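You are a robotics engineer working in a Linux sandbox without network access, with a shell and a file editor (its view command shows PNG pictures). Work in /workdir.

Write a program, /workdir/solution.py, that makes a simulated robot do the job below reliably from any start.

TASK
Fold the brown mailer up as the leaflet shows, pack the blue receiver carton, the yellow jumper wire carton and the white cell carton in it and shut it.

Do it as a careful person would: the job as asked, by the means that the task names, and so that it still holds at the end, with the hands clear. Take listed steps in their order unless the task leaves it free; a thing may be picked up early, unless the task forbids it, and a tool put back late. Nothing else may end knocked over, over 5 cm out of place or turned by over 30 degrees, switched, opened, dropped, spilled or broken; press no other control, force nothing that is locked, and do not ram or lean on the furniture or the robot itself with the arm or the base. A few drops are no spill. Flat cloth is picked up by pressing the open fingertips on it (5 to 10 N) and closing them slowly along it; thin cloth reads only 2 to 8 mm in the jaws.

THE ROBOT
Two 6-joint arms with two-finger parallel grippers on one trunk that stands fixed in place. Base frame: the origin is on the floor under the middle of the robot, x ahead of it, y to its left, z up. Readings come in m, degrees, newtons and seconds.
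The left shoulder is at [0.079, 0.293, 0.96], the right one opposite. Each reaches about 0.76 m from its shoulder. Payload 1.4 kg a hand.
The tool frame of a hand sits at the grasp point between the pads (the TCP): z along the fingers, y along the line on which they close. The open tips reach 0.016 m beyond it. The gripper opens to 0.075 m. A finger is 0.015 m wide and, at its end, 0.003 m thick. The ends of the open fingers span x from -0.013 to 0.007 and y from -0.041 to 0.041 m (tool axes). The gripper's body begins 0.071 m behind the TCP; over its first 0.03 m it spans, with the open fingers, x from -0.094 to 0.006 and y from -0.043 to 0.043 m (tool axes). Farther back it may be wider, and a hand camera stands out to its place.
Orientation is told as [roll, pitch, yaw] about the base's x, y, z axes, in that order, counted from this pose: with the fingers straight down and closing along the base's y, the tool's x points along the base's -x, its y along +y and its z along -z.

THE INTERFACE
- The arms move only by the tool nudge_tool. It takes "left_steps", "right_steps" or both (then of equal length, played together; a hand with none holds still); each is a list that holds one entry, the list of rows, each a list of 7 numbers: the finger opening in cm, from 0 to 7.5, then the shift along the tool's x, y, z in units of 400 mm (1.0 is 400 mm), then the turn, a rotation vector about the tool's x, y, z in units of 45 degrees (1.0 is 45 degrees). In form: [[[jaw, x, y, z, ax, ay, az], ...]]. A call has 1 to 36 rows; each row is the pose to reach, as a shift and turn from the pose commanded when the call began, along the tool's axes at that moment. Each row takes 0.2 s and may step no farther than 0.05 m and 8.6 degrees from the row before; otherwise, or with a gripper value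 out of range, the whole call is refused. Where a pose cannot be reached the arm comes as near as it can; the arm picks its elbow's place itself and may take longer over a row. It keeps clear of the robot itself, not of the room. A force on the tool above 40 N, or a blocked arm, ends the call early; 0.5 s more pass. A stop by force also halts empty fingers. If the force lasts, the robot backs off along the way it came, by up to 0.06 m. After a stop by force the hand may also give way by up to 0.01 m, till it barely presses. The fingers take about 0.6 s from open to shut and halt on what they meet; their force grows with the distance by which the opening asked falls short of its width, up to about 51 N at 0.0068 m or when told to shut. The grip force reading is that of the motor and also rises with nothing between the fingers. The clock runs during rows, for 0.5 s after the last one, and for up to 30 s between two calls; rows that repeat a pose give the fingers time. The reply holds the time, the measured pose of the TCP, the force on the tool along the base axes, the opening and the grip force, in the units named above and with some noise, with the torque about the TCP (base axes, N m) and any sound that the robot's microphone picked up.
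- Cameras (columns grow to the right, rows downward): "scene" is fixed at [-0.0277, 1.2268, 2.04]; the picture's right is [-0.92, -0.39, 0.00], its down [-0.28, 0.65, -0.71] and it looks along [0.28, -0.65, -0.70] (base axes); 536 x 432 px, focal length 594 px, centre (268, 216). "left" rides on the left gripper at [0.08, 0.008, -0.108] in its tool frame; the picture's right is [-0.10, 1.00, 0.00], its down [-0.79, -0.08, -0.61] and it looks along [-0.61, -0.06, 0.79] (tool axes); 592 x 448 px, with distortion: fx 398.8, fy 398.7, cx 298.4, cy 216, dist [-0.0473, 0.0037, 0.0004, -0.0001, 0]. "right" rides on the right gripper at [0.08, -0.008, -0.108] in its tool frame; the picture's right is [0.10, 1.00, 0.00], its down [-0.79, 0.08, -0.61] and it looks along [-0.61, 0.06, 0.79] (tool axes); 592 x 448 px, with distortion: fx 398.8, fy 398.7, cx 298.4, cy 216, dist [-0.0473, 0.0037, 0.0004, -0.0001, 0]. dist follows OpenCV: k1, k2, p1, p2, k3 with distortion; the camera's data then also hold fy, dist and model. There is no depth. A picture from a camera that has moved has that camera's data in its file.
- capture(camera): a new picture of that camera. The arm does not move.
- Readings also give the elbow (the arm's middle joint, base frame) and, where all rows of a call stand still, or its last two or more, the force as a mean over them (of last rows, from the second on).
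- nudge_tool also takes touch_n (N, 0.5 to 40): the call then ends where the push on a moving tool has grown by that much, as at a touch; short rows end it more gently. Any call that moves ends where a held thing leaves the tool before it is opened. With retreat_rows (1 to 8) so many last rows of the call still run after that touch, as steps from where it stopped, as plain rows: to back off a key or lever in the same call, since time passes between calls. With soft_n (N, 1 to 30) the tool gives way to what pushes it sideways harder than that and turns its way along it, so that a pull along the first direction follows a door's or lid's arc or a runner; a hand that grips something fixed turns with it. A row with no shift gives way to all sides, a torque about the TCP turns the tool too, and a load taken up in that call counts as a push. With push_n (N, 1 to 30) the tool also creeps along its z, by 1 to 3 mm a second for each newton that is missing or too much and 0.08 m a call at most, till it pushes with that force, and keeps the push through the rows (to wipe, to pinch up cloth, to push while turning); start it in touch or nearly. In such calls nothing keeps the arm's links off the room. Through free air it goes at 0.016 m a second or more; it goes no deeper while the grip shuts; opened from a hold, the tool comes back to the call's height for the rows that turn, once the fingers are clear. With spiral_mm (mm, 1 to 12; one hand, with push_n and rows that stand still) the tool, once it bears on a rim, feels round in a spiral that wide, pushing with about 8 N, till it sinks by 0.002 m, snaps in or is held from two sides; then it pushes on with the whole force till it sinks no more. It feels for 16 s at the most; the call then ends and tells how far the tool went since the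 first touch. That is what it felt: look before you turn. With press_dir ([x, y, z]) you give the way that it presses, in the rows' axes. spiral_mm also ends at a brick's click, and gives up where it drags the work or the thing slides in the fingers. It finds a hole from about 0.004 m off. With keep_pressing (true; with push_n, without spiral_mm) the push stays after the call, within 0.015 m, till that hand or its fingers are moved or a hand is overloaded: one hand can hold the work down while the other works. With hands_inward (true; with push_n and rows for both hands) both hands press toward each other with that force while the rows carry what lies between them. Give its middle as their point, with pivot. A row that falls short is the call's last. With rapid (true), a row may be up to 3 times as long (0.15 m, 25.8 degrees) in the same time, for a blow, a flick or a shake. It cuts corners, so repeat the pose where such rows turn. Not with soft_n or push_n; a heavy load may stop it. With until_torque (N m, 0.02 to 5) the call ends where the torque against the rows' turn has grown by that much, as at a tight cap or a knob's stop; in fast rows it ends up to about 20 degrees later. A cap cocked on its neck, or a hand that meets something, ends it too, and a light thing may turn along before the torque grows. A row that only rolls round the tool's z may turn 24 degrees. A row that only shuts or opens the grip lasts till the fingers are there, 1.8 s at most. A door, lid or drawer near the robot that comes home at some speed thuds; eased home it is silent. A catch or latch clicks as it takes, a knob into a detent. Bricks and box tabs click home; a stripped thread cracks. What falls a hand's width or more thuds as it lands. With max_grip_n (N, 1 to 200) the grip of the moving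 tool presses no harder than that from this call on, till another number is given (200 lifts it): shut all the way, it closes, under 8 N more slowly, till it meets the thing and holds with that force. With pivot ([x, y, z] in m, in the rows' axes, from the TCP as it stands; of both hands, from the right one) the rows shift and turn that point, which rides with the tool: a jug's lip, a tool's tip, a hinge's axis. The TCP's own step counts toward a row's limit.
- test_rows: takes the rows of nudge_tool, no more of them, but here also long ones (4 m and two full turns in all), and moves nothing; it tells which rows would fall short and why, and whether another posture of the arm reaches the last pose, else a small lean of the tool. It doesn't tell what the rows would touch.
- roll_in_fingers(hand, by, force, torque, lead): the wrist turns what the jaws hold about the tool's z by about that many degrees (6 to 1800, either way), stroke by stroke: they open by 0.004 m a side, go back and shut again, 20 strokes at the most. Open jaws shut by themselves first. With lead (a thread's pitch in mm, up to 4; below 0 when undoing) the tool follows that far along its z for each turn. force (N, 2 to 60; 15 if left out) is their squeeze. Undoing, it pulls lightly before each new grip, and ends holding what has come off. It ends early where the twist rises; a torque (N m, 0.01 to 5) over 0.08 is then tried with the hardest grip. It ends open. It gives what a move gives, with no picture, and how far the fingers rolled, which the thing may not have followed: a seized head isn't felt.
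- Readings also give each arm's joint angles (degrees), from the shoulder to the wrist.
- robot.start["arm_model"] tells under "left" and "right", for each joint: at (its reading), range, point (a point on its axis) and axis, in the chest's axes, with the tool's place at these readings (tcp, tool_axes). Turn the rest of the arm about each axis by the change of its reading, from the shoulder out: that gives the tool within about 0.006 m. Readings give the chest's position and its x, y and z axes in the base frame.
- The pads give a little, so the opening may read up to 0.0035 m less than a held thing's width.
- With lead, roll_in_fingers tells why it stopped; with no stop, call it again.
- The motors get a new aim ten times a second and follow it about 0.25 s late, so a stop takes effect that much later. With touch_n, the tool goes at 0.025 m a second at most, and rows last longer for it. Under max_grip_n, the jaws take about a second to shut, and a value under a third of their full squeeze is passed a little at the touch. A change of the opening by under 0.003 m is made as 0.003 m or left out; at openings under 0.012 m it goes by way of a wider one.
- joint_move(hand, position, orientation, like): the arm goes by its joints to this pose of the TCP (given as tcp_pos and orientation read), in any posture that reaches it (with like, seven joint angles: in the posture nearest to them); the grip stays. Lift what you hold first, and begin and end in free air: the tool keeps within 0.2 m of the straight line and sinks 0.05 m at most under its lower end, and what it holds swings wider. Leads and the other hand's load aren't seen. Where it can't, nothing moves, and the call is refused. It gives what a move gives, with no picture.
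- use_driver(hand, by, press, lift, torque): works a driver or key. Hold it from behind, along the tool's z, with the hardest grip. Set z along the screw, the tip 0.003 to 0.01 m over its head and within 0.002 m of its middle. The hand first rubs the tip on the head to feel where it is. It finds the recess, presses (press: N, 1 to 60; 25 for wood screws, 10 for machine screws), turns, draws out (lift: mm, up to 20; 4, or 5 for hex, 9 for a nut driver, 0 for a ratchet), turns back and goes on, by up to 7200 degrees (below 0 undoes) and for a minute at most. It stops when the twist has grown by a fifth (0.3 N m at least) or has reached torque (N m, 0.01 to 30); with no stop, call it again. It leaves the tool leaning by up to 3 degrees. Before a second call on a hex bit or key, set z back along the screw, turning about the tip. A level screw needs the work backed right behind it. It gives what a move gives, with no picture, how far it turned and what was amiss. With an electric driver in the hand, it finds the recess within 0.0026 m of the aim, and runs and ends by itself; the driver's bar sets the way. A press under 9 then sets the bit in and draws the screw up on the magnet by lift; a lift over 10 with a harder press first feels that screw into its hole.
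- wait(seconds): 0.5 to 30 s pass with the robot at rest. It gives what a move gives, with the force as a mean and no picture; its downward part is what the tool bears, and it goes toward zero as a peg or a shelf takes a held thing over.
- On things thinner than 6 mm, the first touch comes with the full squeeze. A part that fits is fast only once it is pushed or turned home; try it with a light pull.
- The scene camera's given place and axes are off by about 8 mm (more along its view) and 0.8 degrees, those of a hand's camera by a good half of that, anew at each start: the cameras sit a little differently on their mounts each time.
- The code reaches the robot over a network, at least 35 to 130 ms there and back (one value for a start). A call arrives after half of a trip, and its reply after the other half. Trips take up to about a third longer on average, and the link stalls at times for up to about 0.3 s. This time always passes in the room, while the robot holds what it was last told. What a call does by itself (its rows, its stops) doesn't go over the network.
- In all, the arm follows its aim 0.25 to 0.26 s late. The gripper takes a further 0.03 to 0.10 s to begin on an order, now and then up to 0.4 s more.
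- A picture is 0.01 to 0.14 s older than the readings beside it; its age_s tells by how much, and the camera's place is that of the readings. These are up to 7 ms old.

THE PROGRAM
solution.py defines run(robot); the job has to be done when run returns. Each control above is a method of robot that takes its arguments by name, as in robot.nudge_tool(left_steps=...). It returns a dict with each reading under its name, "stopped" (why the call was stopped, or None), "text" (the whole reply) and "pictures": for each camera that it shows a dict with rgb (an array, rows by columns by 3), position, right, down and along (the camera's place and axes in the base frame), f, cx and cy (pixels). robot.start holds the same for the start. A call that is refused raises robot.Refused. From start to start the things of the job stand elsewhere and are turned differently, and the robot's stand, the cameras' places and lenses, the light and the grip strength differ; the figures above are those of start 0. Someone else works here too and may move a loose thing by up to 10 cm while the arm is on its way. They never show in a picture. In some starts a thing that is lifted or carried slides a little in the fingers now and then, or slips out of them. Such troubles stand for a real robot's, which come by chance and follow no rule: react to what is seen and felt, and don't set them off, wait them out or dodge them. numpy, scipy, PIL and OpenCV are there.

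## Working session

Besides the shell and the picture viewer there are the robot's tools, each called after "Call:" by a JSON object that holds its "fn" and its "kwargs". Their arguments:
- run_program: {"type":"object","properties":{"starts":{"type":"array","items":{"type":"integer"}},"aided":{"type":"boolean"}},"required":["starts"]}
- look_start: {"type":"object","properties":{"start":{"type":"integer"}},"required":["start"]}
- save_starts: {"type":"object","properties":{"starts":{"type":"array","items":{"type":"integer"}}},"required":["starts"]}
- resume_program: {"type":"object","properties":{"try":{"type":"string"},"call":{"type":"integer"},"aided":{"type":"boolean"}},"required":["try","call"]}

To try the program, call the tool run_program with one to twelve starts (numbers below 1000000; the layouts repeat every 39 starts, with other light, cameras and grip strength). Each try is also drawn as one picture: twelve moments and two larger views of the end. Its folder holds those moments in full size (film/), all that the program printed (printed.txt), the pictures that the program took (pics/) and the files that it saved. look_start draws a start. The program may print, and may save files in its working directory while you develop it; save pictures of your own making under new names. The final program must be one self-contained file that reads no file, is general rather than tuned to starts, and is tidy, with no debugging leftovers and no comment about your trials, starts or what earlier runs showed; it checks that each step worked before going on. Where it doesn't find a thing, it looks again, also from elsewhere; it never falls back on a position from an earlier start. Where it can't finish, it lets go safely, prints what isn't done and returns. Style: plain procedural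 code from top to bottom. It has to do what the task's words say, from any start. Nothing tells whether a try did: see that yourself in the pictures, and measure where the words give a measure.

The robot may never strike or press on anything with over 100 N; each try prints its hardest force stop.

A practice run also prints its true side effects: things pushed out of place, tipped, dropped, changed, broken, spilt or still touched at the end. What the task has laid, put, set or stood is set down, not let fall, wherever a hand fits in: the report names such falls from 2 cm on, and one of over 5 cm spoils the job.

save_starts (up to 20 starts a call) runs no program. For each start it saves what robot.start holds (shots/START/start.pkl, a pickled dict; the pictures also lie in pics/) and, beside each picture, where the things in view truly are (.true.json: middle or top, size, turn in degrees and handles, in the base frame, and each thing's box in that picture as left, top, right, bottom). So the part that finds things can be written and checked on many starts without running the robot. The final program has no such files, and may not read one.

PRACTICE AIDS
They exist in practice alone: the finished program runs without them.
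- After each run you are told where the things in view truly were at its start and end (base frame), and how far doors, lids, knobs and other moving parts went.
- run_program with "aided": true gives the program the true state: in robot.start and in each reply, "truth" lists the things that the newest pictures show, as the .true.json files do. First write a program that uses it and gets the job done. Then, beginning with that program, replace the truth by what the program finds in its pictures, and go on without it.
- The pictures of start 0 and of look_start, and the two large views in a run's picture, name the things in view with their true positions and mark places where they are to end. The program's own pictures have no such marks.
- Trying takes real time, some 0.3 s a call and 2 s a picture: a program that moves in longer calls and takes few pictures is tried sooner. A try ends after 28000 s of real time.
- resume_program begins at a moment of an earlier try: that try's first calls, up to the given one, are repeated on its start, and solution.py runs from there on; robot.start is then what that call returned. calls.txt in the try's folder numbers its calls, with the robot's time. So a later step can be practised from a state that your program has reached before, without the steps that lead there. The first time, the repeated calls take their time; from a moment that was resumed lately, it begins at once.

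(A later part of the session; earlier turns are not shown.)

```bash
cd /workdir && ls && wc -l src/*.py dev.py shape.py && cat src/a_core.py src/b_0model.py
```

```text
__pycache__
build.py
crop.py
dev.py
e.py
fit0.pkl
fit0.py
fit1.py
fitcol.py
fitcol2.py
geo.py
gview.py
kin.py
l.sh
last.sh
lg.sh
lib0.py
mont.py
mot.py
o1.py
off.py
pics
roll.py
runs
shape.py
shots
solution.py
src
src_old
start0
summ.py
tops.py
truth.py
v
vis0.py
  365 src/a_core.py
   43 src/b_0model.py
  194 src/b_vision.py
   96 src/c_calib.py
  234 src/d_fold.py
  204 src/e_sides.py
  169 src/f_pack.py
  118 src/g_lid.py
   89 src/h_main.py
  132 dev.py
   77 shape.py
 1721 total
import re

import numpy as np
import cv2
from scipy.ndimage import map_coordinates
from scipy.optimize import least_squares
from scipy.spatial.transform import Rotation

HANDS = ("left", "right")
SIDE = {"left": -1, "right": 1}
TABLE = 0.740
BOARD = 0.003
TIP = np.array([0.0, 0.0, 0.016])
DOWN = np.diag([-1.0, 1.0, -1.0])
JOINTS = [0, 1, 3, 4, 5, 6]
STIFFNESS = np.array([80.0, 80.0, 80.0, 10.0, 10.0, 10.0])
X, Y, Z = np.eye(3)
GRIPPER_BODY = np.array([(x, y, z) for x in (-0.094, 0.008) for y in (-0.045, 0.045) for z in (-0.075, -0.107)])
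GRIPPER_CAMERA = np.array([(x, y, z) for x in (0.072, 0.104) for y in (-0.022, 0.022) for z in (-0.12, -0.152)])

world = {}
arms = {}


class Unfinished(Exception):
    """A step that could not be done."""


class Hindered(Exception):
    """A move that ended before its goal."""


# ---------------------------------------------------------------- geometry

def turn(vector):
    """The rotation matrix of a rotation vector."""
    return cv2.Rodrigues(np.asarray(vector, float))[0]


def spin(axis, degrees):
    return turn(np.asarray(axis, float) * np.radians(degrees))


def turn_of(matrix):
    return Rotation.from_matrix(matrix).as_rotvec()


def unit(vector):
    vector = np.asarray(vector, float)
    return vector / np.linalg.norm(vector, axis=-1, keepdims=True)


def frame(axes=np.eye(3), origin=(0, 0, 0)):
    result = np.eye(4)
    result[:3, :3] = axes
    result[:3, 3] = origin
    return result


def place(pose, points):
    return np.asarray(points, float) @ pose[:3, :3].T + pose[:3, 3]


def flat_frame(x, y, angle, z=TABLE):
    return frame(turn(Z * angle), (x, y, z))


def heading(pose):
    return np.arctan2(pose[1, 0], pose[0, 0])


def wrap(angle):
    return (angle + np.pi) % (2 * np.pi) - np.pi


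def blend(a, b, share):
    step = turn_of(b[:3, :3] @ a[:3, :3].T)
    return frame(turn(step * share) @ a[:3, :3], a[:3, 3] + share * (b[:3, 3] - a[:3, 3]))


def gap(a, b):
    """Distance in m and angle in degrees between two poses."""
    return (np.linalg.norm(a[:3, 3] - b[:3, 3]),
            np.degrees(np.linalg.norm(turn_of(a[:3, :3] @ b[:3, :3].T))))


def shifted(pose, step):
    return frame(pose[:3, :3], pose[:3, 3] + step)


# -------------------------------------------------------------- kinematics

def forward(hand, q, jacobian=False):
    """The pose of the fingertips at the joint angles q."""
    arm = arms[hand]
    axes, origin = np.eye(3), np.zeros(3)
    points, lines = np.empty((6, 3)), np.empty((6, 3))
    for i in range(6):
        point, line = arm["point"][i], arm["axis"][i]
        points[i], lines[i] = axes @ point + origin, axes @ line
        axes = axes @ turn(line * (q[i] - arm["at"][i]))
        origin = points[i] - axes @ point
    pose = frame(axes, origin) @ arm["home"]
    if jacobian:
        return pose, np.vstack([np.cross(lines, pose[:3, 3] - points).T, lines.T])
    return pose


def inverse(hand, pose, q):
    """Joint angles near q for a pose of the fingertips, and by how much they miss it."""
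    low, high = arms[hand]["range"].T
    weight = np.array([1, 1, 1, 0.1, 0.1, 0.1])
    q = np.array(q, float)
    for _ in range(40):
        now, jacobian = forward(hand, q, True)
        error = weight * np.r_[pose[:3, 3] - now[:3, 3], turn_of(pose[:3, :3] @ now[:3, :3].T)]
        if np.linalg.norm(error) < 1e-5:
            break
        jacobian = jacobian * weight[:, None]
        push = jacobian.T @ error
        jacobian[:, ((q <= low) & (push < 0)) | ((q >= high) & (push > 0))] = 0
        step = jacobian.T @ np.linalg.solve(jacobian @ jacobian.T + 1e-5 * np.eye(6), error)
        if np.abs(step).max() < 1e-6:
            break
        q = np.clip(q + step * min(1, 0.3 / np.abs(step).max()), low, high)
    return q, np.linalg.norm(error)


def read_pose(hand):
    reply = world["reply"]
    axes = Rotation.from_euler("xyz", reply[hand + "_orientation"], degrees=True).as_matrix() @ DOWN
    return frame(axes, reply[hand + "_tcp_pos"] + axes @ TIP)


def read_joints(hand):
    q = np.radians(np.array(world["reply"][hand + "_joint angles"])[JOINTS])
    return inverse(hand, read_pose(hand), q)[0]


def true_pose(hand):
    """Where the fingertips are, by the readings and the calibration."""
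    return forward(hand, read_joints(hand) + arms[hand]["offset"])


def set_up(robot):
    world.update(robot=robot, reply=robot.start, clicks=0, carrying=False)
    chest = np.array([0.0, 0.0, round(robot.start["chest position"][2], 3)])
    for hand in HANDS:
        model = robot.start["arm_model"][hand]
        axes = Rotation.from_matrix(np.array(model["tool_axes"]).T).as_matrix()
        arms[hand] = arm = {
            "at": np.radians(np.array(model["at"])[JOINTS]),
            "range": np.radians(np.array(model["range"])[JOINTS]),
            "point": np.array(model["point"])[JOINTS] + chest,
            "axis": unit(np.array(model["axis"])[JOINTS]),
            "home": frame(axes, model["tcp"] + chest + axes @ TIP),
            "offset": np.zeros(6),
            "friction": np.radians([0.35, 1.3, 1.0, 1.3, 1.1, 1.0]),
            "sag": np.zeros(6),
            "lead": np.zeros(6),
            "force": np.zeros(6),
            "jaw": 0.075,
            "mount": camera_mount(hand),
            "lags": [],
        }
        arm["q"] = read_joints(hand)
        arm["goal"] = arm["sent"] = forward(hand, arm["q"])


def camera_mount(hand):
    """The nominal pose of a hand's camera in the frame of the fingertips."""
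    side = SIDE[hand]
    right, along = unit([0.1 * side, 1.0, 0.0]), unit([-0.6094, 0.0609 * side, 0.7905])
    axes = Rotation.from_matrix(np.array([right, np.cross(along, right), along]).T).as_matrix()
    return frame(axes, np.array([0.08, -0.008 * side, -0.108]) - TIP)


# ------------------------------------------------------------------ motion

def play(aims, **options):
    """One call of rows (commanded pose, opening) for each moving hand; tells what cut it short, if anything."""
    to_tcp, steps = frame(origin=-TIP), {}
    for hand, rows in aims.items():
        back = np.linalg.inv(arms[hand]["sent"] @ to_tcp)
        steps[hand + "_steps"] = [[]]
        for pose, jaw in rows[:36]:
            step = back @ pose @ to_tcp
            row = np.r_[100 * jaw, step[:3, 3] / 0.4, turn_of(step[:3, :3]) / np.radians(45)]
            steps[hand + "_steps"][0].append(row.tolist())
            arms[hand]["sent"], arms[hand]["jaw"] = pose, jaw
    reply = world["reply"] = world["robot"].nudge_tool(**steps, **options)
    world["clicks"] += reply["text"].count("click")
    return reply["stopped"] or ("a pose was out of reach" if "out of reach" in reply["text"] else "")


def send(aims, **options):
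    """Plays any number of rows. A stop also unloads the resting hand, which then gets its command again."""
    while any(aims.values()):
        aims, played = within_steps(aims), 36
        trouble = play(aims, **options)
        if world["reply"]["stopped"]:
            for hand in set(HANDS) - set(aims):
                row, arms[hand]["sent"] = (arms[hand]["sent"], arms[hand]["jaw"]), adopt_pose(hand)
                if play(within_steps({hand: [row]})):
                    synchronise(hand)
        if "left the tool" in trouble and not world["carrying"]:
            for hand in aims:
                arms[hand]["sent"] = adopt_pose(hand)
            played = max(1, int((re.findall(r"row (\d+)", trouble) or [1])[0]) - 1)
        elif trouble:
            for hand in aims:
                synchronise(hand)
            raise Hindered(trouble)
        aims = {hand: rows[played:] for hand, rows in aims.items()}


def adopt_pose(hand):
    """Makes the pose that the arm is commanded to known, by a joint move to where it stands."""
    pose = forward(hand, read_joints(hand))
    angles = Rotation.from_matrix(pose[:3, :3] @ DOWN).as_euler("xyz", degrees=True)
    try:
        world["reply"] = world["robot"].joint_move(hand=hand, position=place(pose, -TIP).tolist(), orientation=angles.tolist(),
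                                                   like=world["reply"][hand + "_joint angles"])
    except world["robot"].Refused:
        pass
    return pose


def synchronise(hand):
    """Gives up the arm's goal for the pose in which it stands."""
    arm = arms[hand]
    arm.update(q=read_joints(hand) + arm["offset"], lead=np.zeros(6), force=np.zeros(6))
    arm.update(sent=adopt_pose(hand), goal=forward(hand, arm["q"]))


def command(hand):
    """The pose to ask for, so that the soft joints come to rest at their goal and bear the wanted force."""
    arm = arms[hand]
    low, high = arm["range"].T
    strain = forward(hand, arm["q"], True)[1].T @ arm["force"] / STIFFNESS
    q = arm["q"] - arm["offset"] + arm["lead"] + arm["sag"] + strain
    return forward(hand, np.clip(q, low + 0.002, high - 0.002))


def plan(hand, stops, speed, jaw):
    """Rows through poses or (pose, force or wrench) pairs, with a lead on each joint that makes up for its friction."""
    arm = arms[hand]
    rows = []
    for stop in stops:
        pose, force = stop if isinstance(stop, tuple) else (stop, np.zeros(3))
        force = np.r_[force, np.zeros(6 - len(force))]
        begin, before = arm["goal"], arm["force"]
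        distance, angle = gap(begin, pose)
        count = int(np.ceil(max(1, distance / (0.2 * speed) - 0.01, angle / 5.5, np.linalg.norm(force - before) / 3)))
        for share in np.arange(1, count + 1) / count:
            q = inverse(hand, blend(begin, pose, share), arm["q"])[0]
            limit = np.maximum(arm["friction"], np.abs(arm["lead"]))
            arm["lead"] = np.clip(arm["lead"] + 8 * (q - arm["q"]), -limit, limit)
            if np.abs(q - arm["q"]).max() > 1e-3:
                arm["lead"] = np.clip(arm["lead"], -arm["friction"], arm["friction"])
            arm["q"], arm["force"] = q, before + share * (force - before)
            rows.append((command(hand), jaw))
        arm["goal"] = pose
    return rows


def within_steps(aims):
    """Splits rows, for all hands alike, wherever one would step too far."""
    result = {hand: [] for hand in aims}
    last = {hand: arms[hand]["sent"] for hand in aims}
    for row in zip(*aims.values()):
        now = dict(zip(aims, row))
        parts = max(int(np.ceil((np.array(gap(last[hand], now[hand][0])) / (0.045, 8.0)).max())) for hand in aims)
        parts = max(parts, 1)
        for hand, (pose, jaw) in now.items():
            result[hand] += [(blend(last[hand], pose, (k + 1) / parts), jaw) for k in range(parts)]
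            last[hand] = pose
    return result


def move(paths, speed=0.15, jaw=None, rest=0, **options):
    """Takes the fingertips of one hand or both through lists of poses."""
    aims = {}
    for hand, poses in paths.items():
        opening = jaw.get(hand) if isinstance(jaw, dict) else jaw
        rows = plan(hand, poses, speed, arms[hand]["jaw"] if opening is None else opening)
        aims[hand] = rows
    count = max(len(rows) for rows in aims.values()) + rest
    send({hand: rows + rows[-1:] * (count - len(rows)) for hand, rows in aims.items()}, **options)


def go(hand, *poses, speed=0.2, jaw=None, rest=0):
    move({hand: list(poses)}, speed, jaw, rest)


def settle(*hands, within=0.0012):
    """Corrects what friction has left of a move through free air."""
    for _ in range(4):
        aims = {}
        for hand in hands:
            arm = arms[hand]
            if gap(true_pose(hand), forward(hand, arm["q"]))[0] < within:
                continue
            error = arm["q"] - arm["offset"] - read_joints(hand)
            held = (arm["lead"] + error) * np.sign(error)
            fresh = np.sign(error) * np.maximum(held, 0.85 * arm["friction"])
            arm["lead"] = np.where(np.abs(error) > np.radians(0.1), fresh, arm["lead"] * 0.8)
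            aims[hand] = [(command(hand), arm["jaw"])] * 3
        if not aims:
            return
        send(aims)


def reachable(hand, poses, margin=3.0):
    """Whether the arm can go straight through the poses and stay clear of its joints' limits."""
    arm = arms[hand]
    q, begin = arm["q"], arm["goal"]
    low, high = arm["range"].T
    for pose in poses:
        for share in (0.25, 0.5, 0.75, 1.0):
            q, miss = inverse(hand, blend(begin, pose, share), q)
            if miss > 1e-4:
                return False
        if np.minimum(q - low, high - q).min() < np.radians(margin):
            return False
        begin = pose
    return True


def tool(position, yaw=0.0, pitch=0.0, roll=0.0):
    """A pose of the fingertips: straight down, then rolled, pitched and turned."""
    return frame(spin(Z, yaw) @ spin(Y, pitch) @ spin(X, roll) @ DOWN, position)


def bearing(hand, point):
    base = arms[hand]["point"][0]
    return np.degrees(np.arctan2(point[1] - base[1], point[0] - base[0]))


def solve(hand, pose, margin=3.0):
    """Joint angles for a pose that keep clear of the joints' limits, or None."""
    low, high = arms[hand]["range"].T
    for twist in (0.0, 1.5, -1.5):
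        q, miss = inverse(hand, pose, np.array([np.radians(bearing(hand, pose[:3, 3])), 0.6, 1.6, 0.9, 1.57, twist]))
        if miss < 1e-4 and np.minimum(q - low, high - q).min() > np.radians(margin):
            return q
    return None


def fits(hand, pose, margin=8.0):
    """Whether the arm reaches a pose with room to spare and the gripper stays clear of the robot's own shelf."""
    corners = place(pose, np.vstack([GRIPPER_BODY, GRIPPER_CAMERA]))
    return bool(np.all((corners[:, 0] > 0.18) | (corners[:, 2] > 0.93))) and solve(hand, pose, margin) is not None


def travel(hand, pose, jaw=None, speed=0.25, rest=0):
    """Goes to a pose by turning each joint evenly, and no lower than the straight line."""
    begin, end = arms[hand]["q"], solve(hand, pose, 0.5)
    if end is None:
        raise Hindered("a pose was out of reach")
    shares = np.linspace(0, 1, 2 + int(np.abs(end - begin).max() / 0.2))[1:]
    poses = [forward(hand, begin + (end - begin) * share) for share in shares]
    for stop, share in zip(poses, shares):
        stop[2, 3] = max(stop[2, 3], arms[hand]["goal"][2, 3] * (1 - share) + pose[2, 3] * share)
    go(hand, *poses, speed=speed, jaw=jaw, rest=rest)
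# -------------------------------------------------------------- the mailer
# Its frame: the middle of the base's underside, x to the right wall, y to the lid. Each panel is told as it
# lies in the flat blank: the panel it hangs on, the way that leads away from that, the crease's distance
# from the middle, and its corners in mm. Panels that come in pairs end in "+" and "-".

def both_halves(half):
    return half + [(-x, y) for x, y in half[::-1]]


def make_panels():
    middle = {
        "base": (None, Y, 0, both_halves([(90.9, -54), (90.9, 54)])),
        "front": ("base", -Y, 54, both_halves([(0, -106.6), (7, -109.6), (10, -116.6), (87.3, -116.6), (87.3, -54)])),
        "back": ("base", Y, 54, both_halves([(87.3, 54), (87.3, 117.2)])),
        "lid": ("back", Y, 117.2, both_halves([(79.3, 117.2), (79.3, 222)])),
        "tuck": ("lid", Y, 222, both_halves([(76, 222), (76, 265), (71, 277), (60, 281.5)]))}
    paired = {
        "front ear": ("front", 87.3, [(87.3, -114.8), (111, -113.5), (135.6, -100), (135.6, -61), (132, -58), (87.3, -58)]),
        "back ear": ("back", 87.3, [(87.3, 58), (132, 58), (135.6, 61), (135.6, 100), (111, 113.5), (87.3, 114.8)]),
        "wing": ("lid", 79.3, [(79.3, 118), (90, 120), (101, 125.5), (111, 133), (122, 146), (133, 164), (133, 196),
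                               (79.3, 216)]),
        "outer": ("base", 90.9, [(90.9, -55.5), (153.9, -55.5), (153.9, 55.5), (90.9, 55.5)]),
        "top": ("outer", 153.9, [(153.9, -52.3), (160.6, -52.3), (160.6, 52.3), (153.9, 52.3)]),
        "inner": ("top", 160.6, [(160.6, -52), (220.3, -48.3), (220.3, 48.3), (160.6, 52)])}
    panels = {name: (parent, way, crease / 1000, np.array(corners) / 1000)
              for name, (parent, way, crease, corners) in middle.items()}
    for sign, side in (("+", 1), ("-", -1)):
        for name, (parent, crease, corners) in paired.items():
            panels[name + sign] = (parent + sign if parent in paired else parent, side * X, crease / 1000,
                                   np.array(corners[::side]) * (side, 1) / 1000)
    return panels


PANELS = make_panels()


def panel_poses(box, angles):
    """For each panel, the pose that takes it from the flat blank to where it is at these crease angles."""
    poses = {None: box}
    for name, (parent, way, crease, _) in PANELS.items():
        axes, pivot = spin(np.cross(way, Z), angles.get(name, 0.0)), way * crease + Z * BOARD / 2
        poses[name] = poses[parent] @ frame(axes, pivot - axes @ pivot)
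    return poses
```

```bash
cd /workdir && cat src/f_pack.py src/h_main.py dev.py shape.py e.py
```

```text
# ------------------------------------------------------------- the cartons
# A carton's frame stands on the table under its middle, with x along its length.

CARTONS = {"blue": (0.062, 0.042, 0.017), "yellow": (0.070, 0.038, 0.016), "white": (0.050, 0.036, 0.018)}
GRIP = tool((0.002, 0, 0.007), 0, -30)


def footprint(name, pose):
    length, width, _ = CARTONS[name]
    return place(pose, np.array([(1, 1, 0), (-1, 1, 0), (-1, -1, 0), (1, -1, 0)]) * (length, width, 0) / 2)[:, :2]


def room_from(polygons, point):
    """How far a point lies outside the nearest of some polygons."""
    return -max([cv2.pointPolygonTest(np.float32(corners), (float(point[0]), float(point[1])), True)
                 for corners in polygons] + [-1.0])


def other_footprints(name):
    return [footprint(other, pose) for other, pose in world["cartons"].items() if other != name]


def outline_at(box):
    return place(box, np.c_[OUTLINE, np.zeros(len(OUTLINE))])[:, :2]


def dragging_pose(point):
    """The shut fingertips at a point, with the wrist leaning so that the arm can follow, or None."""
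    distance = np.linalg.norm((point - arms["right"]["point"][0])[:2])
    for lean in (0, 15, -15, 30, 45):
        pitch = np.interp(distance, (0.3, 0.5, 0.7), (0, -20, -55)) + lean
        pose = tool(point, bearing("right", point) * np.clip((distance - 0.3) / 0.2, 0, 1), pitch)
        if pitch < 37 and fits("right", pose):
            return pose
    return None


def drag(name, goals, obstacles):
    """Slides a carton under the fingertips to the nearest of some places to which the way is free."""
    begin = world["cartons"][name][:3, 3] + CARTONS[name][2] * Z
    obstacles = obstacles + other_footprints(name)

    def cost(goal):
        way = [min(room_from(obstacles, begin[:2] + share * (goal - begin[:2])), 0.045) for share in np.linspace(0, 1, 9)]
        return np.linalg.norm(goal - begin[:2]) + 10 * (way[0] - min(way)) + 10 * max(0, 0.06 - room_from(obstacles, goal))

    goal = np.r_[min(goals, key=cost), begin[2]]
    path = [dragging_pose(begin + share * (goal - begin)) for share in np.linspace(0, 1, 5)]
    if any(pose is None for pose in path):
        raise Unfinished(f"the {name} carton is out of reach")
    log("drag", name, begin, goal)
    travel("right", shifted(path[0], 0.07 * Z), 0.0, rest=2)
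    go("right", shifted(path[0], 0.012 * Z), rest=1)
    settle("right")
    go("right", (path[0], -5 * Z), speed=0.03, rest=2)
    go("right", *[(pose, 2.5 * unit(goal - begin) - 5 * Z) for pose in path], speed=0.07, rest=2)
    go("right", (path[-1], -Z), shifted(path[-1], 0.02 * Z), shifted(path[-1], 0.07 * Z), speed=0.08)
    world["cartons"][name] = shifted(world["cartons"][name], goal - begin)
    look_carton(name)


def clear_cartons():
    """Slides every carton out of the room that the mailer and the hands need for the folding."""
    x, y = world["place"]
    needed = [outline_at(box) for box in turning_path(world["box"], 13)]
    needed.append(np.array([(x - 0.12, y), (x - 0.2, y - 0.1), (x - 0.1, y - 0.22), (x + 0.16, y - 0.22), (x + 0.24, y - 0.1), (x + 0.2, y)]))
    for _ in range(9):
        rooms = {name: min(room_from(needed, corner) for corner in footprint(name, pose)) for name, pose in world["cartons"].items()}
        crowding = [name for name in rooms if rooms[name] < 0.004]
        if not crowding:
            return
        goals = [np.array((a, b)) for a in np.arange(max(world["near"] + 0.04, 0.25), min(world["far"] - 0.02, 0.68), 0.015)
                 for b in np.arange(world["right"], y - 0.15, 0.01) if room_from(needed, (a, b)) > 0.046]
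        if not goals:
            break
        drag(min(crowding, key=lambda name: world["cartons"][name][1, 3]), goals, [outline_at(world["box"])])
    raise Unfinished("there is no room to fold the mailer")


def walls_outline(margin=0.0):
    corners = np.array([(1, 1, 0), (-1, 1, 0), (-1, -1, 0), (1, -1, 0)]) * (0.0925 + margin, 0.056 + margin, 0)
    return place(world["box"], corners)[:, :2]


def lid_outline():
    return place(world["box"], [(0.135, 0.05, 0), (0.135, 0.07, 0), (-0.135, 0.07, 0), (-0.135, 0.05, 0)])[:, :2]


def grasp_of(name):
    """The carton's frame, turned so that the hand can take it with its usual grip, or None."""
    for half in sorted((0, 180), key=lambda half: abs(wrap(heading(world["cartons"][name]) + np.radians(half - 45)))):
        carton = world["cartons"][name] @ frame(spin(Z, half))
        pose = carton @ GRIP
        tips = place(carton, [(0, side * (CARTONS[name][1] / 2 + 0.013), 0) for side in (1, -1)])
        hand = place(pose, np.vstack([GRIPPER_BODY, GRIPPER_CAMERA, np.zeros(3)]))
        if (fits("right", pose) and fits("right", shifted(pose, 0.09 * Z))
                and min(room_from(other_footprints(name), tip) for tip in tips) > 0.013
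                and min(room_from([walls_outline(), lid_outline()], corner) for corner in hand) > 0.012):
            return carton
    return None


def pick(name):
    """Takes a carton from the table; tells whether it is in the hand."""
    jaw = CARTONS[name][1] + 0.022
    travel("right", shifted(grasp_of(name) @ GRIP, 0.1 * Z), 0.075)
    go("right", shifted(grasp_of(name) @ GRIP, 0.04 * Z), rest=2)
    look_carton(name, False)
    if grasp_of(name) is None:
        return False
    pose = grasp_of(name) @ GRIP
    go("right", shifted(pose, 0.04 * Z), shifted(pose, 0.02 * Z), jaw=jaw, rest=1)
    settle("right")
    go("right", pose, speed=0.06, rest=1)
    settle("right")
    width = pinch("right", pose, 20)
    log("picked", name, width)
    go("right", shifted(pose, 0.09 * Z), speed=0.12)
    return abs(width - CARTONS[name][1]) < 0.005


def set_down(name, across):
    """Lowers the carton in the hand on the mailer's floor and lets go of it."""
    pose = bench_of() @ frame(origin=(0.002, across, BOARD)) @ GRIP
    travel("right", shifted(pose, 0.09 * Z), speed=0.2, rest=1)
    settle("right")
    go("right", shifted(pose, 0.012 * Z), speed=0.08, rest=1)
    settle("right")
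    go("right", (pose, -2.5 * Z), speed=0.03, rest=2)
    mark("down", "right")
    go("right", pose, jaw=CARTONS[name][1] + 0.006, rest=3)
    go("right", shifted(pose, 0.09 * Z), speed=0.1)
    del world["cartons"][name]


def spread(width):
    """Opens the fingers between the first two cartons to make room for the third."""
    pose = bench_of() @ tool((0.003, 0, BOARD + 0.006), 0, -30)
    go("right", shifted(pose, 0.09 * Z), jaw=0.0, rest=1)
    go("right", shifted(pose, 0.025 * Z), speed=0.1, rest=1)
    settle("right")
    go("right", pose, speed=0.05, rest=1)
    for jaw in np.linspace(0.012, width, 5):
        go("right", pose, jaw=jaw, rest=1)
    go("right", pose, jaw=0.035, rest=1)
    go("right", shifted(pose, 0.09 * Z), speed=0.1)


def fetch():
    """Gets one of the cartons that are left into the hand, sliding it within reach first if need be."""
    for _ in range(8):
        handy = np.array([0.4, -0.125])
        names = sorted(world["cartons"], key=lambda name: (grasp_of(name) is None, np.linalg.norm(world["cartons"][name][:2, 3] - handy)))
        if grasp_of(names[0]) is None:
            goals = [handy + (a, b) for a in np.linspace(-0.04, 0.04, 5) for b in np.linspace(-0.035, 0.02, 4)]
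            drag(names[0], goals, [walls_outline()])
        elif pick(names[0]):
            return names[0]
    raise Unfinished("a carton can't be picked up")


def pack():
    for across in (0.03, -0.03, 0.0):
        if not across:
            spread(CARTONS[next(iter(world["cartons"]))][1] + 0.015)
            mark("spread"); cartons()
        set_down(fetch(), across)
        mark("packed"); cartons()
    stand_by("right", 0.075)
# ------------------------------------------------------------------ the job

def choose_place():
    """Keeps the work within the stretch of table on which the things lie."""
    outline = outline_at(world["box"])
    corners = np.vstack([footprint(name, pose) for name, pose in world["cartons"].items()])
    world["near"] = min(walls_outline()[:, 0].min(), corners[:, 0].min())
    world["far"] = max(outline[:, 0].max(), corners[:, 0].max(), 0.62)
    world["right"] = min(-0.15, min(pose[1, 3] for pose in world["cartons"].values()))
    world["place"] = np.array([np.clip(world["far"] - 0.235, 0.4, 0.43), 0.13])


def stage_found():
    find_mailer()
    find_cartons()
    choose_place()


def stage_placed():
    clear_cartons()
    for _ in range(8):
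        if not blank_in_place():
            turn_blank()


def stage_back():
    for hand in HANDS:
        stand_by(hand, 0.075)
    look("left")
    raise_back_wall()


def stage_front():
    raise_front_wall()


def stage_round():
    world["rolled"] = []
    travel("right", park_pose("right"))
    hold_front("left", 0.43, 0.155)


def stage_right():
    fold_side("right")


def stage_left():
    hold_front("right", 0.41, 0.13)
    fold_side("left")


def stage_packed():
    hold_front("left", 0.42, 0.07)
    free_front("left")
    look("left")
    travel("left", park_pose("left"))
    checkpoint("middle")
    pack()


def stage_wings():
    for hand, top in (("right", 170), ("left", 160)):
        look(OTHER[hand])
        hold_front(OTHER[hand], 0.44, 0.15)
        look(hand)
        fold_wing(hand, top)
        free_front(OTHER[hand])


def stage_tuck():
    look("left")
    hold_side("left")
    look("right")
    crease_tuck()
    leave("left")


def stage_shut():
    look("right")
    hold_side("right")
    look("left", "lid", "tuck")
    shut_lid()
    leave("right")
    look("left", "lid")
    for hand in HANDS:
        travel(hand, park_pose(hand))


STAGES = ["found", "placed", "back", "front", "round", "right", "left", "packed", "wings", "tuck", "shut"]
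# ---- development helpers (not part of the final program)
import pickle,os,sys,time as _time,traceback
np.set_printoptions(precision=4,suppress=True,linewidth=200)
_LOG=open('log.txt','a')
def log(*a): print(*a,file=_LOG,flush=True)
class Proxy:
    def __init__(s,robot,n=0): s.r=robot;s.n=n;s.start=robot.start;s.Refused=robot.Refused;s.truth={}
    def __getattr__(s,name):
        f=getattr(s.r,name)
        def call(**k):
            s.n+=1; r=f(**k)
            for t in r.get('truth') or []: s.truth[t['name']]=dict(t,n=s.n)
            x=[l for l in r['text'].split('\n') if not l.startswith(('time_s','left_','right_','chest','taken','left joints allow','right joints allow'))]
            if (x or r.get('stopped')) and name!='test_rows': log('  !',s.n,r.get('stopped') or '',' / '.join(x)[:300])
            return r
        return call
def checkpoint(name):
    n=world['robot'].n
    pickle.dump((n,dict({k:v for k,v in world.items() if k!='robot'},_truth=world['robot'].truth),arms),open(f'ck_{name}.pkl','wb')); log('CK',name,n)
def restore(robot,run,name):
    import glob
    n,w,a=pickle.load(open(glob.glob(f'/workdir/runs/{run:03d}_*/ck_{name}.pkl')[0],'rb'))
    world.update(w);arms.update(a);world['robot']=Proxy(robot,n);world['robot'].truth=world.pop('_truth',{});world.setdefault('carrying',False)
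    for v in arms.values(): v['force']=np.r_[v['force'],np.zeros(6-len(v['force']))]
_SN=[0]
def snap(tag,*cams):
    out=[]
    for c in cams or ('scene',):
        v=take(c);_SN[0]+=1;out.append(v)
        cv2.imwrite(f's{_SN[0]:03d}_{tag}_{c[0]}.png',v['rgb'][:,:,::-1])
    log(tag,angles()); return out
def angles():
    T=world['robot'].truth; n=world['robot'].n
    s=' '.join(''.join(w[0] for w in k.split()[2:])+('d' if k.endswith('lid') else '')+('g' if k.endswith('wing') else '')+'=%.0f'%t['now'] for k,t in sorted(T.items()) if 'now' in t and t['n']>n-4 and abs(t['now'])>0.6)
    m=T.get('brown mailer')
    return s+(f" | {m['centre']} {m['yaw']} t{m['tilt']}" if m else '')
def where(hand,B=None):
    p=true_pose(hand); g=arms[hand]['goal']
    if B is not None: p=np.linalg.inv(B)@p; g=np.linalg.inv(B)@g
    return f"{hand[0]} at {np.round(p[:3,3]*1000,1)} goal {np.round(g[:3,3]*1000,1)} dq {np.round(np.degrees(inverse(hand,arms[hand]['sent'],arms[hand]['q'])[0]-read_joints(hand)),1)} F {world['reply'][hand+'_contact_force']}"
def test(paths):
    to_tcp=frame(origin=-TIP);steps={}
    for hand,poses in paths.items():
        back=np.linalg.inv(arms[hand]['sent']@to_tcp);rows=[]
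        for pose in poses:
            q=inverse(hand,pose,arms[hand]['q'])[0]; step=back@forward(hand,q-arms[hand]['offset'])@to_tcp
            rows.append(np.r_[100*arms[hand]['jaw'],step[:3,3]/0.4,turn_of(step[:3,:3])/np.radians(45)].tolist())
        steps[hand+'_steps']=[rows]
    return world['robot'].test_rows(**steps)['text']
def low(hand,pose,jaw): return (place(pose,grippts(hand,jaw))[:,2].min()-TABLE)*1000
_move=move
def move(paths,speed=0.15,jaw=None,rest=0,**o):
    for hand,poses in paths.items():
        j=jaw.get(hand) if isinstance(jaw,dict) else jaw; j=arms[hand]['jaw'] if j is None else j
        for k,p in enumerate(poses):
            p=p[0] if isinstance(p,tuple) else p
            z=low(hand,p,max(j,arms[hand]['jaw']) if k==0 else j)
            if z<-2.5: log(f'  ?? {hand} stop {k} is {z:.0f} mm under the table')
    _move(paths,speed,jaw,rest,**o)
    c=clearance(read_joints('left')+arms['left']['offset'],arms['left']['jaw'],read_joints('right')+arms['right']['offset'],arms['right']['jaw'])
    d=clearance(*[v for h in HANDS for v in (inverse(h,arms[h]['sent'],arms[h]['q'])[0],arms[h]['jaw'])])
    if c[0]<0.015 or d[0]<0.025: log(f'  ?? arms {c[0]*1000:.0f} mm apart {c[1]} {c[2]}; commanded {d[0]*1000:.0f} {d[1]} {d[2]}')
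def mark(tag,hand=None,cams=None):
    if hand: log('   ',where(hand,bench_of()))
    snap(tag,*(cams or ('scene',)))
def raw_box():
    T=world['robot'].truth; m=T['brown mailer']; yaw=np.radians(m['yaw']); P=[(0,0)];Q=[m['centre'][:2]]
    for k,p in (('front wall',(0,-0.054)),('back wall',(0,0.054)),('left outer wall',(-0.0909,0)),('right outer wall',(0.0909,0))):
        t=T.get('brown mailer '+k)
        if t and t['n']==m['n']: P.append(p);Q.append(t['pivot'][:2])
    P=np.array(P);Q=np.array(Q)
    f=least_squares(lambda v:np.r_[((P@turn(Z*v[2])[:2,:2].T+v[:2])-Q).ravel()/0.0003,(v[2]-yaw)/0.005],np.r_[Q[0],yaw]).x
    return flat_frame(*f)
def true_box(): return world['corr']@raw_box()
NAMES={'front':'front wall','back':'back wall','lid':'lid','tuck':'tuck flap'}
for _s,_w in (('+','right'),('-','left')):
    NAMES.update({'front ear'+_s:_w+' front ear','back ear'+_s:_w+' back ear','wing'+_s:_w+' lid wing','outer'+_s:_w+' outer wall','top'+_s:_w+' wall top','inner'+_s:_w+' inner wall'})
def true_angles():
    T=world['robot'].truth; return {k:T['brown mailer '+v]['now'] for k,v in NAMES.items() if 'brown mailer '+v in T}
def keep(tag,views,**more):
    _SN[0]+=1; n=world['robot'].n
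    for v in views: cv2.imwrite(f"s{_SN[0]:03d}_{tag}_{v['name'][0]}.png",v['rgb'][:,:,::-1])
    pickle.dump(dict(tag=tag,views=views,world={k:v for k,v in world.items() if k!='robot'},arms=arms,box=true_box(),angles=true_angles(),
        cartons={c:true_carton(c) for c in CARTONS if any(k.startswith(c) for k in world['robot'].truth)},truth=world['robot'].truth,n=n,**more),open(f'k{_SN[0]:03d}.pkl','wb'))
def look(hand,*names):
    views=[take(hand),take('scene')]; keep('look',views,names=names)
    d=np.linalg.inv(world['box'])@true_box(); world['box']=true_box(); world['angles']=true_angles()
    log('look',hand[0],names,angles(),'moved',np.round(d[:2,3]*1000),round(np.degrees(heading(d)),1))
def look_flat(): look('right')
def look_carton(name,move_there=True):
    if move_there:
        p=world['cartons'][name][:3,3]
        travel('right',carton_view(p),0.075,rest=2)
    keep('carton',[take('right'),take('scene')],name=name)
    d=np.linalg.inv(world['cartons'][name])@true_carton(name); world['cartons'][name]=true_carton(name); log('carton',name,world['cartons'][name][:2,3],'moved',np.round(d[:2,3]*1000),round(np.degrees(heading(d))))
def carton_view(point):
    for pitch in (10,0,-10,20,-20,-30,30):
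        for yaw in (0,30,-30,60):
            pose=looking_pose('right',point,0.26,bearing('right',point)+yaw,pitch)
            if pose[2,3]>TABLE+0.06 and fits('right',pose): return pose
    raise Unfinished('no view')
def find_cartons():
    take('scene'); world['corr']=world['box']@np.linalg.inv(raw_box())
    for p in ((0.3,-0.12),(0.45,-0.12),(0.62,-0.1)):
        travel('right',carton_view(np.r_[p,TABLE]),0.075,rest=2); keep('search',[take('right'),take('scene')])
    world['cartons']={n:true_carton(n) for n in CARTONS}
def stages(robot,run=None,after=None,last='shut'):
    if run: restore(robot,run,after)
    else: set_up(Proxy(robot))
    try:
        for s in STAGES[STAGES.index(after)+1 if after else 0:STAGES.index(last)+1]:
            globals()['stage_'+s](); checkpoint(s)
    except Exception: log(traceback.format_exc()[-900:]); snap('fail','scene','left','right')
def guarded(f):
    def run(robot):
        try: f(robot)
        except Exception: log(traceback.format_exc()[-600:]); snap('fail','scene','left','right')
    return run
TRACE=[0]
def trace(hand,force,lag):
    if not TRACE[0]: return
    B=np.linalg.inv(bench_of()); log(f'    f={force:.1f} lag={lag*1000:.1f}',np.round((B@true_pose(hand))[:3,3]*1000),np.round((B@arms[hand]['goal'])[:3,3]*1000))
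def true_carton(name):
    t=[v for k,v in world['robot'].truth.items() if k.startswith(name)][0]
    return world['corr']@flat_frame(*t['centre'][:2],np.radians(t['yaw']+90))
def cartons():
    B=np.linalg.inv(bench_of(true_box()))
    for n in CARTONS:
        t=[v for k,v in world['robot'].truth.items() if k.startswith(n)][0]; c=B@true_carton(n)
        log('   ',n,np.round(c[:2,3]*1000),round(np.degrees(heading(c))),t['centre'][2],t['tilt'],'age',world['robot'].n-t['n'])
def fine(tag):
    take('scene'); a=true_angles(); log(tag,' '.join(f'{k}={v:.1f}' for k,v in a.items() if abs(v)>3 and k[:3] in ('top','inn','bac') and 'ear' not in k),'w',[world['reply'][h+'_grip_width'] for h in HANDS],'clicks',world['clicks'])
# offline shape model of the arms (needs the library's names)
from scipy.spatial import cKDTree
PROF=np.array([(0,-5,2),(13,-16,4),(25,-27,6),(35,-36,9.5),(50,-50,16),(60,-63,21),(66,-78,24),(71,-94,26),(88,-94,26)])/1000
def boxpts(lo,hi,s=0.008):
    g=[np.linspace(a,b,max(2,int(np.ceil((b-a)/s))+1)) for a,b in zip(lo,hi)]
    P=np.stack(np.meshgrid(*g,indexing='ij'),-1).reshape(-1,3)
    return P[((P==lo)|(P==hi)).any(1)]
def cylpts(c,axis,r,a,b,s=0.01):
    axis=unit(axis);u=unit(np.cross(axis,X if abs(axis[0])<0.9 else Y));v=np.cross(axis,u);out=[]
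    for t in np.linspace(a,b,max(2,int(abs(b-a)/s)+1)):
        for rr in ([r] if a<t<b else np.linspace(r,0.003,3)):
            w=np.linspace(0,2*np.pi,max(4,int(2*np.pi*rr/s)),endpoint=False); out.append(c+t*axis+rr*(np.outer(np.cos(w),u)+np.outer(np.sin(w),v)))
    return np.vstack(out)
def fingerpts(s=0.004):
    out=[]
    for h in np.arange(0,0.0881,s):
        xb=np.interp(h,PROF[:,0],PROF[:,1]);t=np.interp(h,PROF[:,0],PROF[:,2])
        for x in np.linspace(xb,0.0065,int((0.0065-xb)/(s*1.5))+2):
            for y in (np.linspace(0,t,int(t/s)+2) if x in(xb,0.0065) else (0,t)): out.append((x,y,-h))
    return np.array(out)
FP=fingerpts()
BODY=np.vstack([boxpts((-0.094,-0.043,-0.107),(0.008,0.043,-0.083)),cylpts(np.array([-0.044,0,0]),Z,0.029,-0.205,-0.107),boxpts((-0.092,-0.015,-0.13),(-0.072,0.015,-0.107))])
def campts(hand): 
    y=-0.008*SIDE[hand]; return np.vstack([boxpts((-0.016,y-0.004,-0.143),(0.08,y+0.004,-0.135)),boxpts((0.072,y-0.014,-0.152),(0.104,y+0.014,-0.12))])
def grippts(hand,jaw,parts=False):
    d={'f-':(FP+(0,jaw/2,0))*(1,-1,1),'f+':FP+(0,jaw/2,0),'body':BODY,'cam':campts(hand)}
    return d if parts else np.vstack(list(d.values()))
def chain(hand,q):
    arm=arms[hand];axes,origin=np.eye(3),np.zeros(3);P=[];L=[]
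    for i in range(6):
        p,l=arm['point'][i],arm['axis'][i];P.append(axes@p+origin);L.append(axes@l)
        axes=axes@turn(l*(q[i]-arm['at'][i]));origin=P[-1]-axes@p
    return np.array(P),np.array(L),frame(axes,origin)@arm['home']
def armpts(hand,q,jaw):
    P,L,T=chain(hand,q); d={k:place(T,v) for k,v in grippts(hand,jaw,True).items()}
    w5=place(T,(-0.044,0,-0.185))
    d['m5']=cylpts(w5,P[4]-w5,0.033,0.03,0.10); d['m4']=cylpts(P[3],L[3],0.032,-0.036,0.036)
    up=np.cross(L[2],unit(P[3]-P[2]))
    d['fore']=cylpts(P[3],P[2]-P[3],0.034,0.0,np.linalg.norm(P[3]-P[2]),0.015)
    d['upper']=cylpts(P[1],P[2]-P[1],0.036,0.0,np.linalg.norm(P[2]-P[1])+0.03,0.02)
    return d
def clearance(ql,jl,qr,jr):
    A=armpts('left',ql,jl);Bq=armpts('right',qr,jr)
    la=np.concatenate([[k]*len(v) for k,v in A.items()]);lb=np.concatenate([[k]*len(v) for k,v in Bq.items()])
    d,i=cKDTree(np.vstack(list(Bq.values()))).query(np.vstack(list(A.values())),distance_upper_bound=0.12);k=d.argmin()
    return (d[k],la[k],lb[i[k]]) if d[k]<1 else (0.12,'','')
def ik(hand,pose):
    b=np.radians(bearing(hand,pose[:3,3])); best=None
    for q6 in (0,1.5,-1.5):
        q,m=inverse(hand,pose,np.array([b,0.6,1.6,0.9,1.57,q6]))
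        if m<1e-4: return q
    return None
def panel_dist(P,box,angles):
    out={}
    for name,T in panel_poses(box,angles).items():
        if name is None: continue
        L=(P-T[:3,3])@T[:3,:3]; C=PANELS[name][3]; a=C; b=np.roll(C,-1,0); d=b-a
        t=np.clip(((L[:,None,:2]-a)*d).sum(-1)/((d*d).sum(-1)+1e-12),0,1); e=np.linalg.norm(L[:,None,:2]-a-t[...,None]*d,axis=-1).min(1)
        cross=((a[:,1]>L[:,None,1])!=(b[:,1]>L[:,None,1]))&(L[:,None,0]<a[:,0]+(L[:,None,1]-a[:,1])*d[:,0]/(d[:,1]+1e-12))
        e=np.where(cross.sum(1)%2==1,0,e); h=np.abs(L[:,2]-0.0015)-0.0015
        D=np.where(e>0,np.hypot(e,np.maximum(h,0)),h); out[name]=(D.min(),D.argmin())
    return out
def near(hand,pose,jaw,box,angles,within=0.012,other=None):
    q=ik(hand,pose)
    if q is None: return 'UNREACHABLE'
    d=armpts(hand,q,jaw); d.pop('upper'); P=np.vstack(list(d.values())); lab=np.concatenate([[k]*len(v) for k,v in d.items()]); Lp=place(np.linalg.inv(pose),P)
    s=' '.join(f"{n}:{v*1000:.0f}({lab[i]}{-Lp[i,2]*1000:.0f})" for n,(v,i) in panel_dist(P,box,angles).items() if v<within)
    if P[:,2].min()<TABLE+within: s+=f' table:{(P[:,2].min()-TABLE)*1000:.0f}({lab[P[:,2].argmin()]})'
    lo=P[P[:,2]<0.9]
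    if len(lo) and lo[:,0].min()<0.19: s+=f' shelf x={lo[:,0].min():.3f}'
    m=np.degrees(np.minimum(q-arms[hand]['range'][:,0],arms[hand]['range'][:,1]-q))
    if m.min()<12: s+=f' J{m.argmin()+1} margin {m.min():.0f}'
    if other is not None:
        oh='left' if hand=='right' else 'right'; qo=ik(oh,other)
        c=clearance(q,jaw,qo,0) if hand=='left' else clearance(qo,0,q,jaw)
        if c[0]<0.05: s+=f' ARMS {c[0]*1000:.0f} {c[1]}/{c[2]}'
    return s
def run(robot): stages(robot,75,'left')
```

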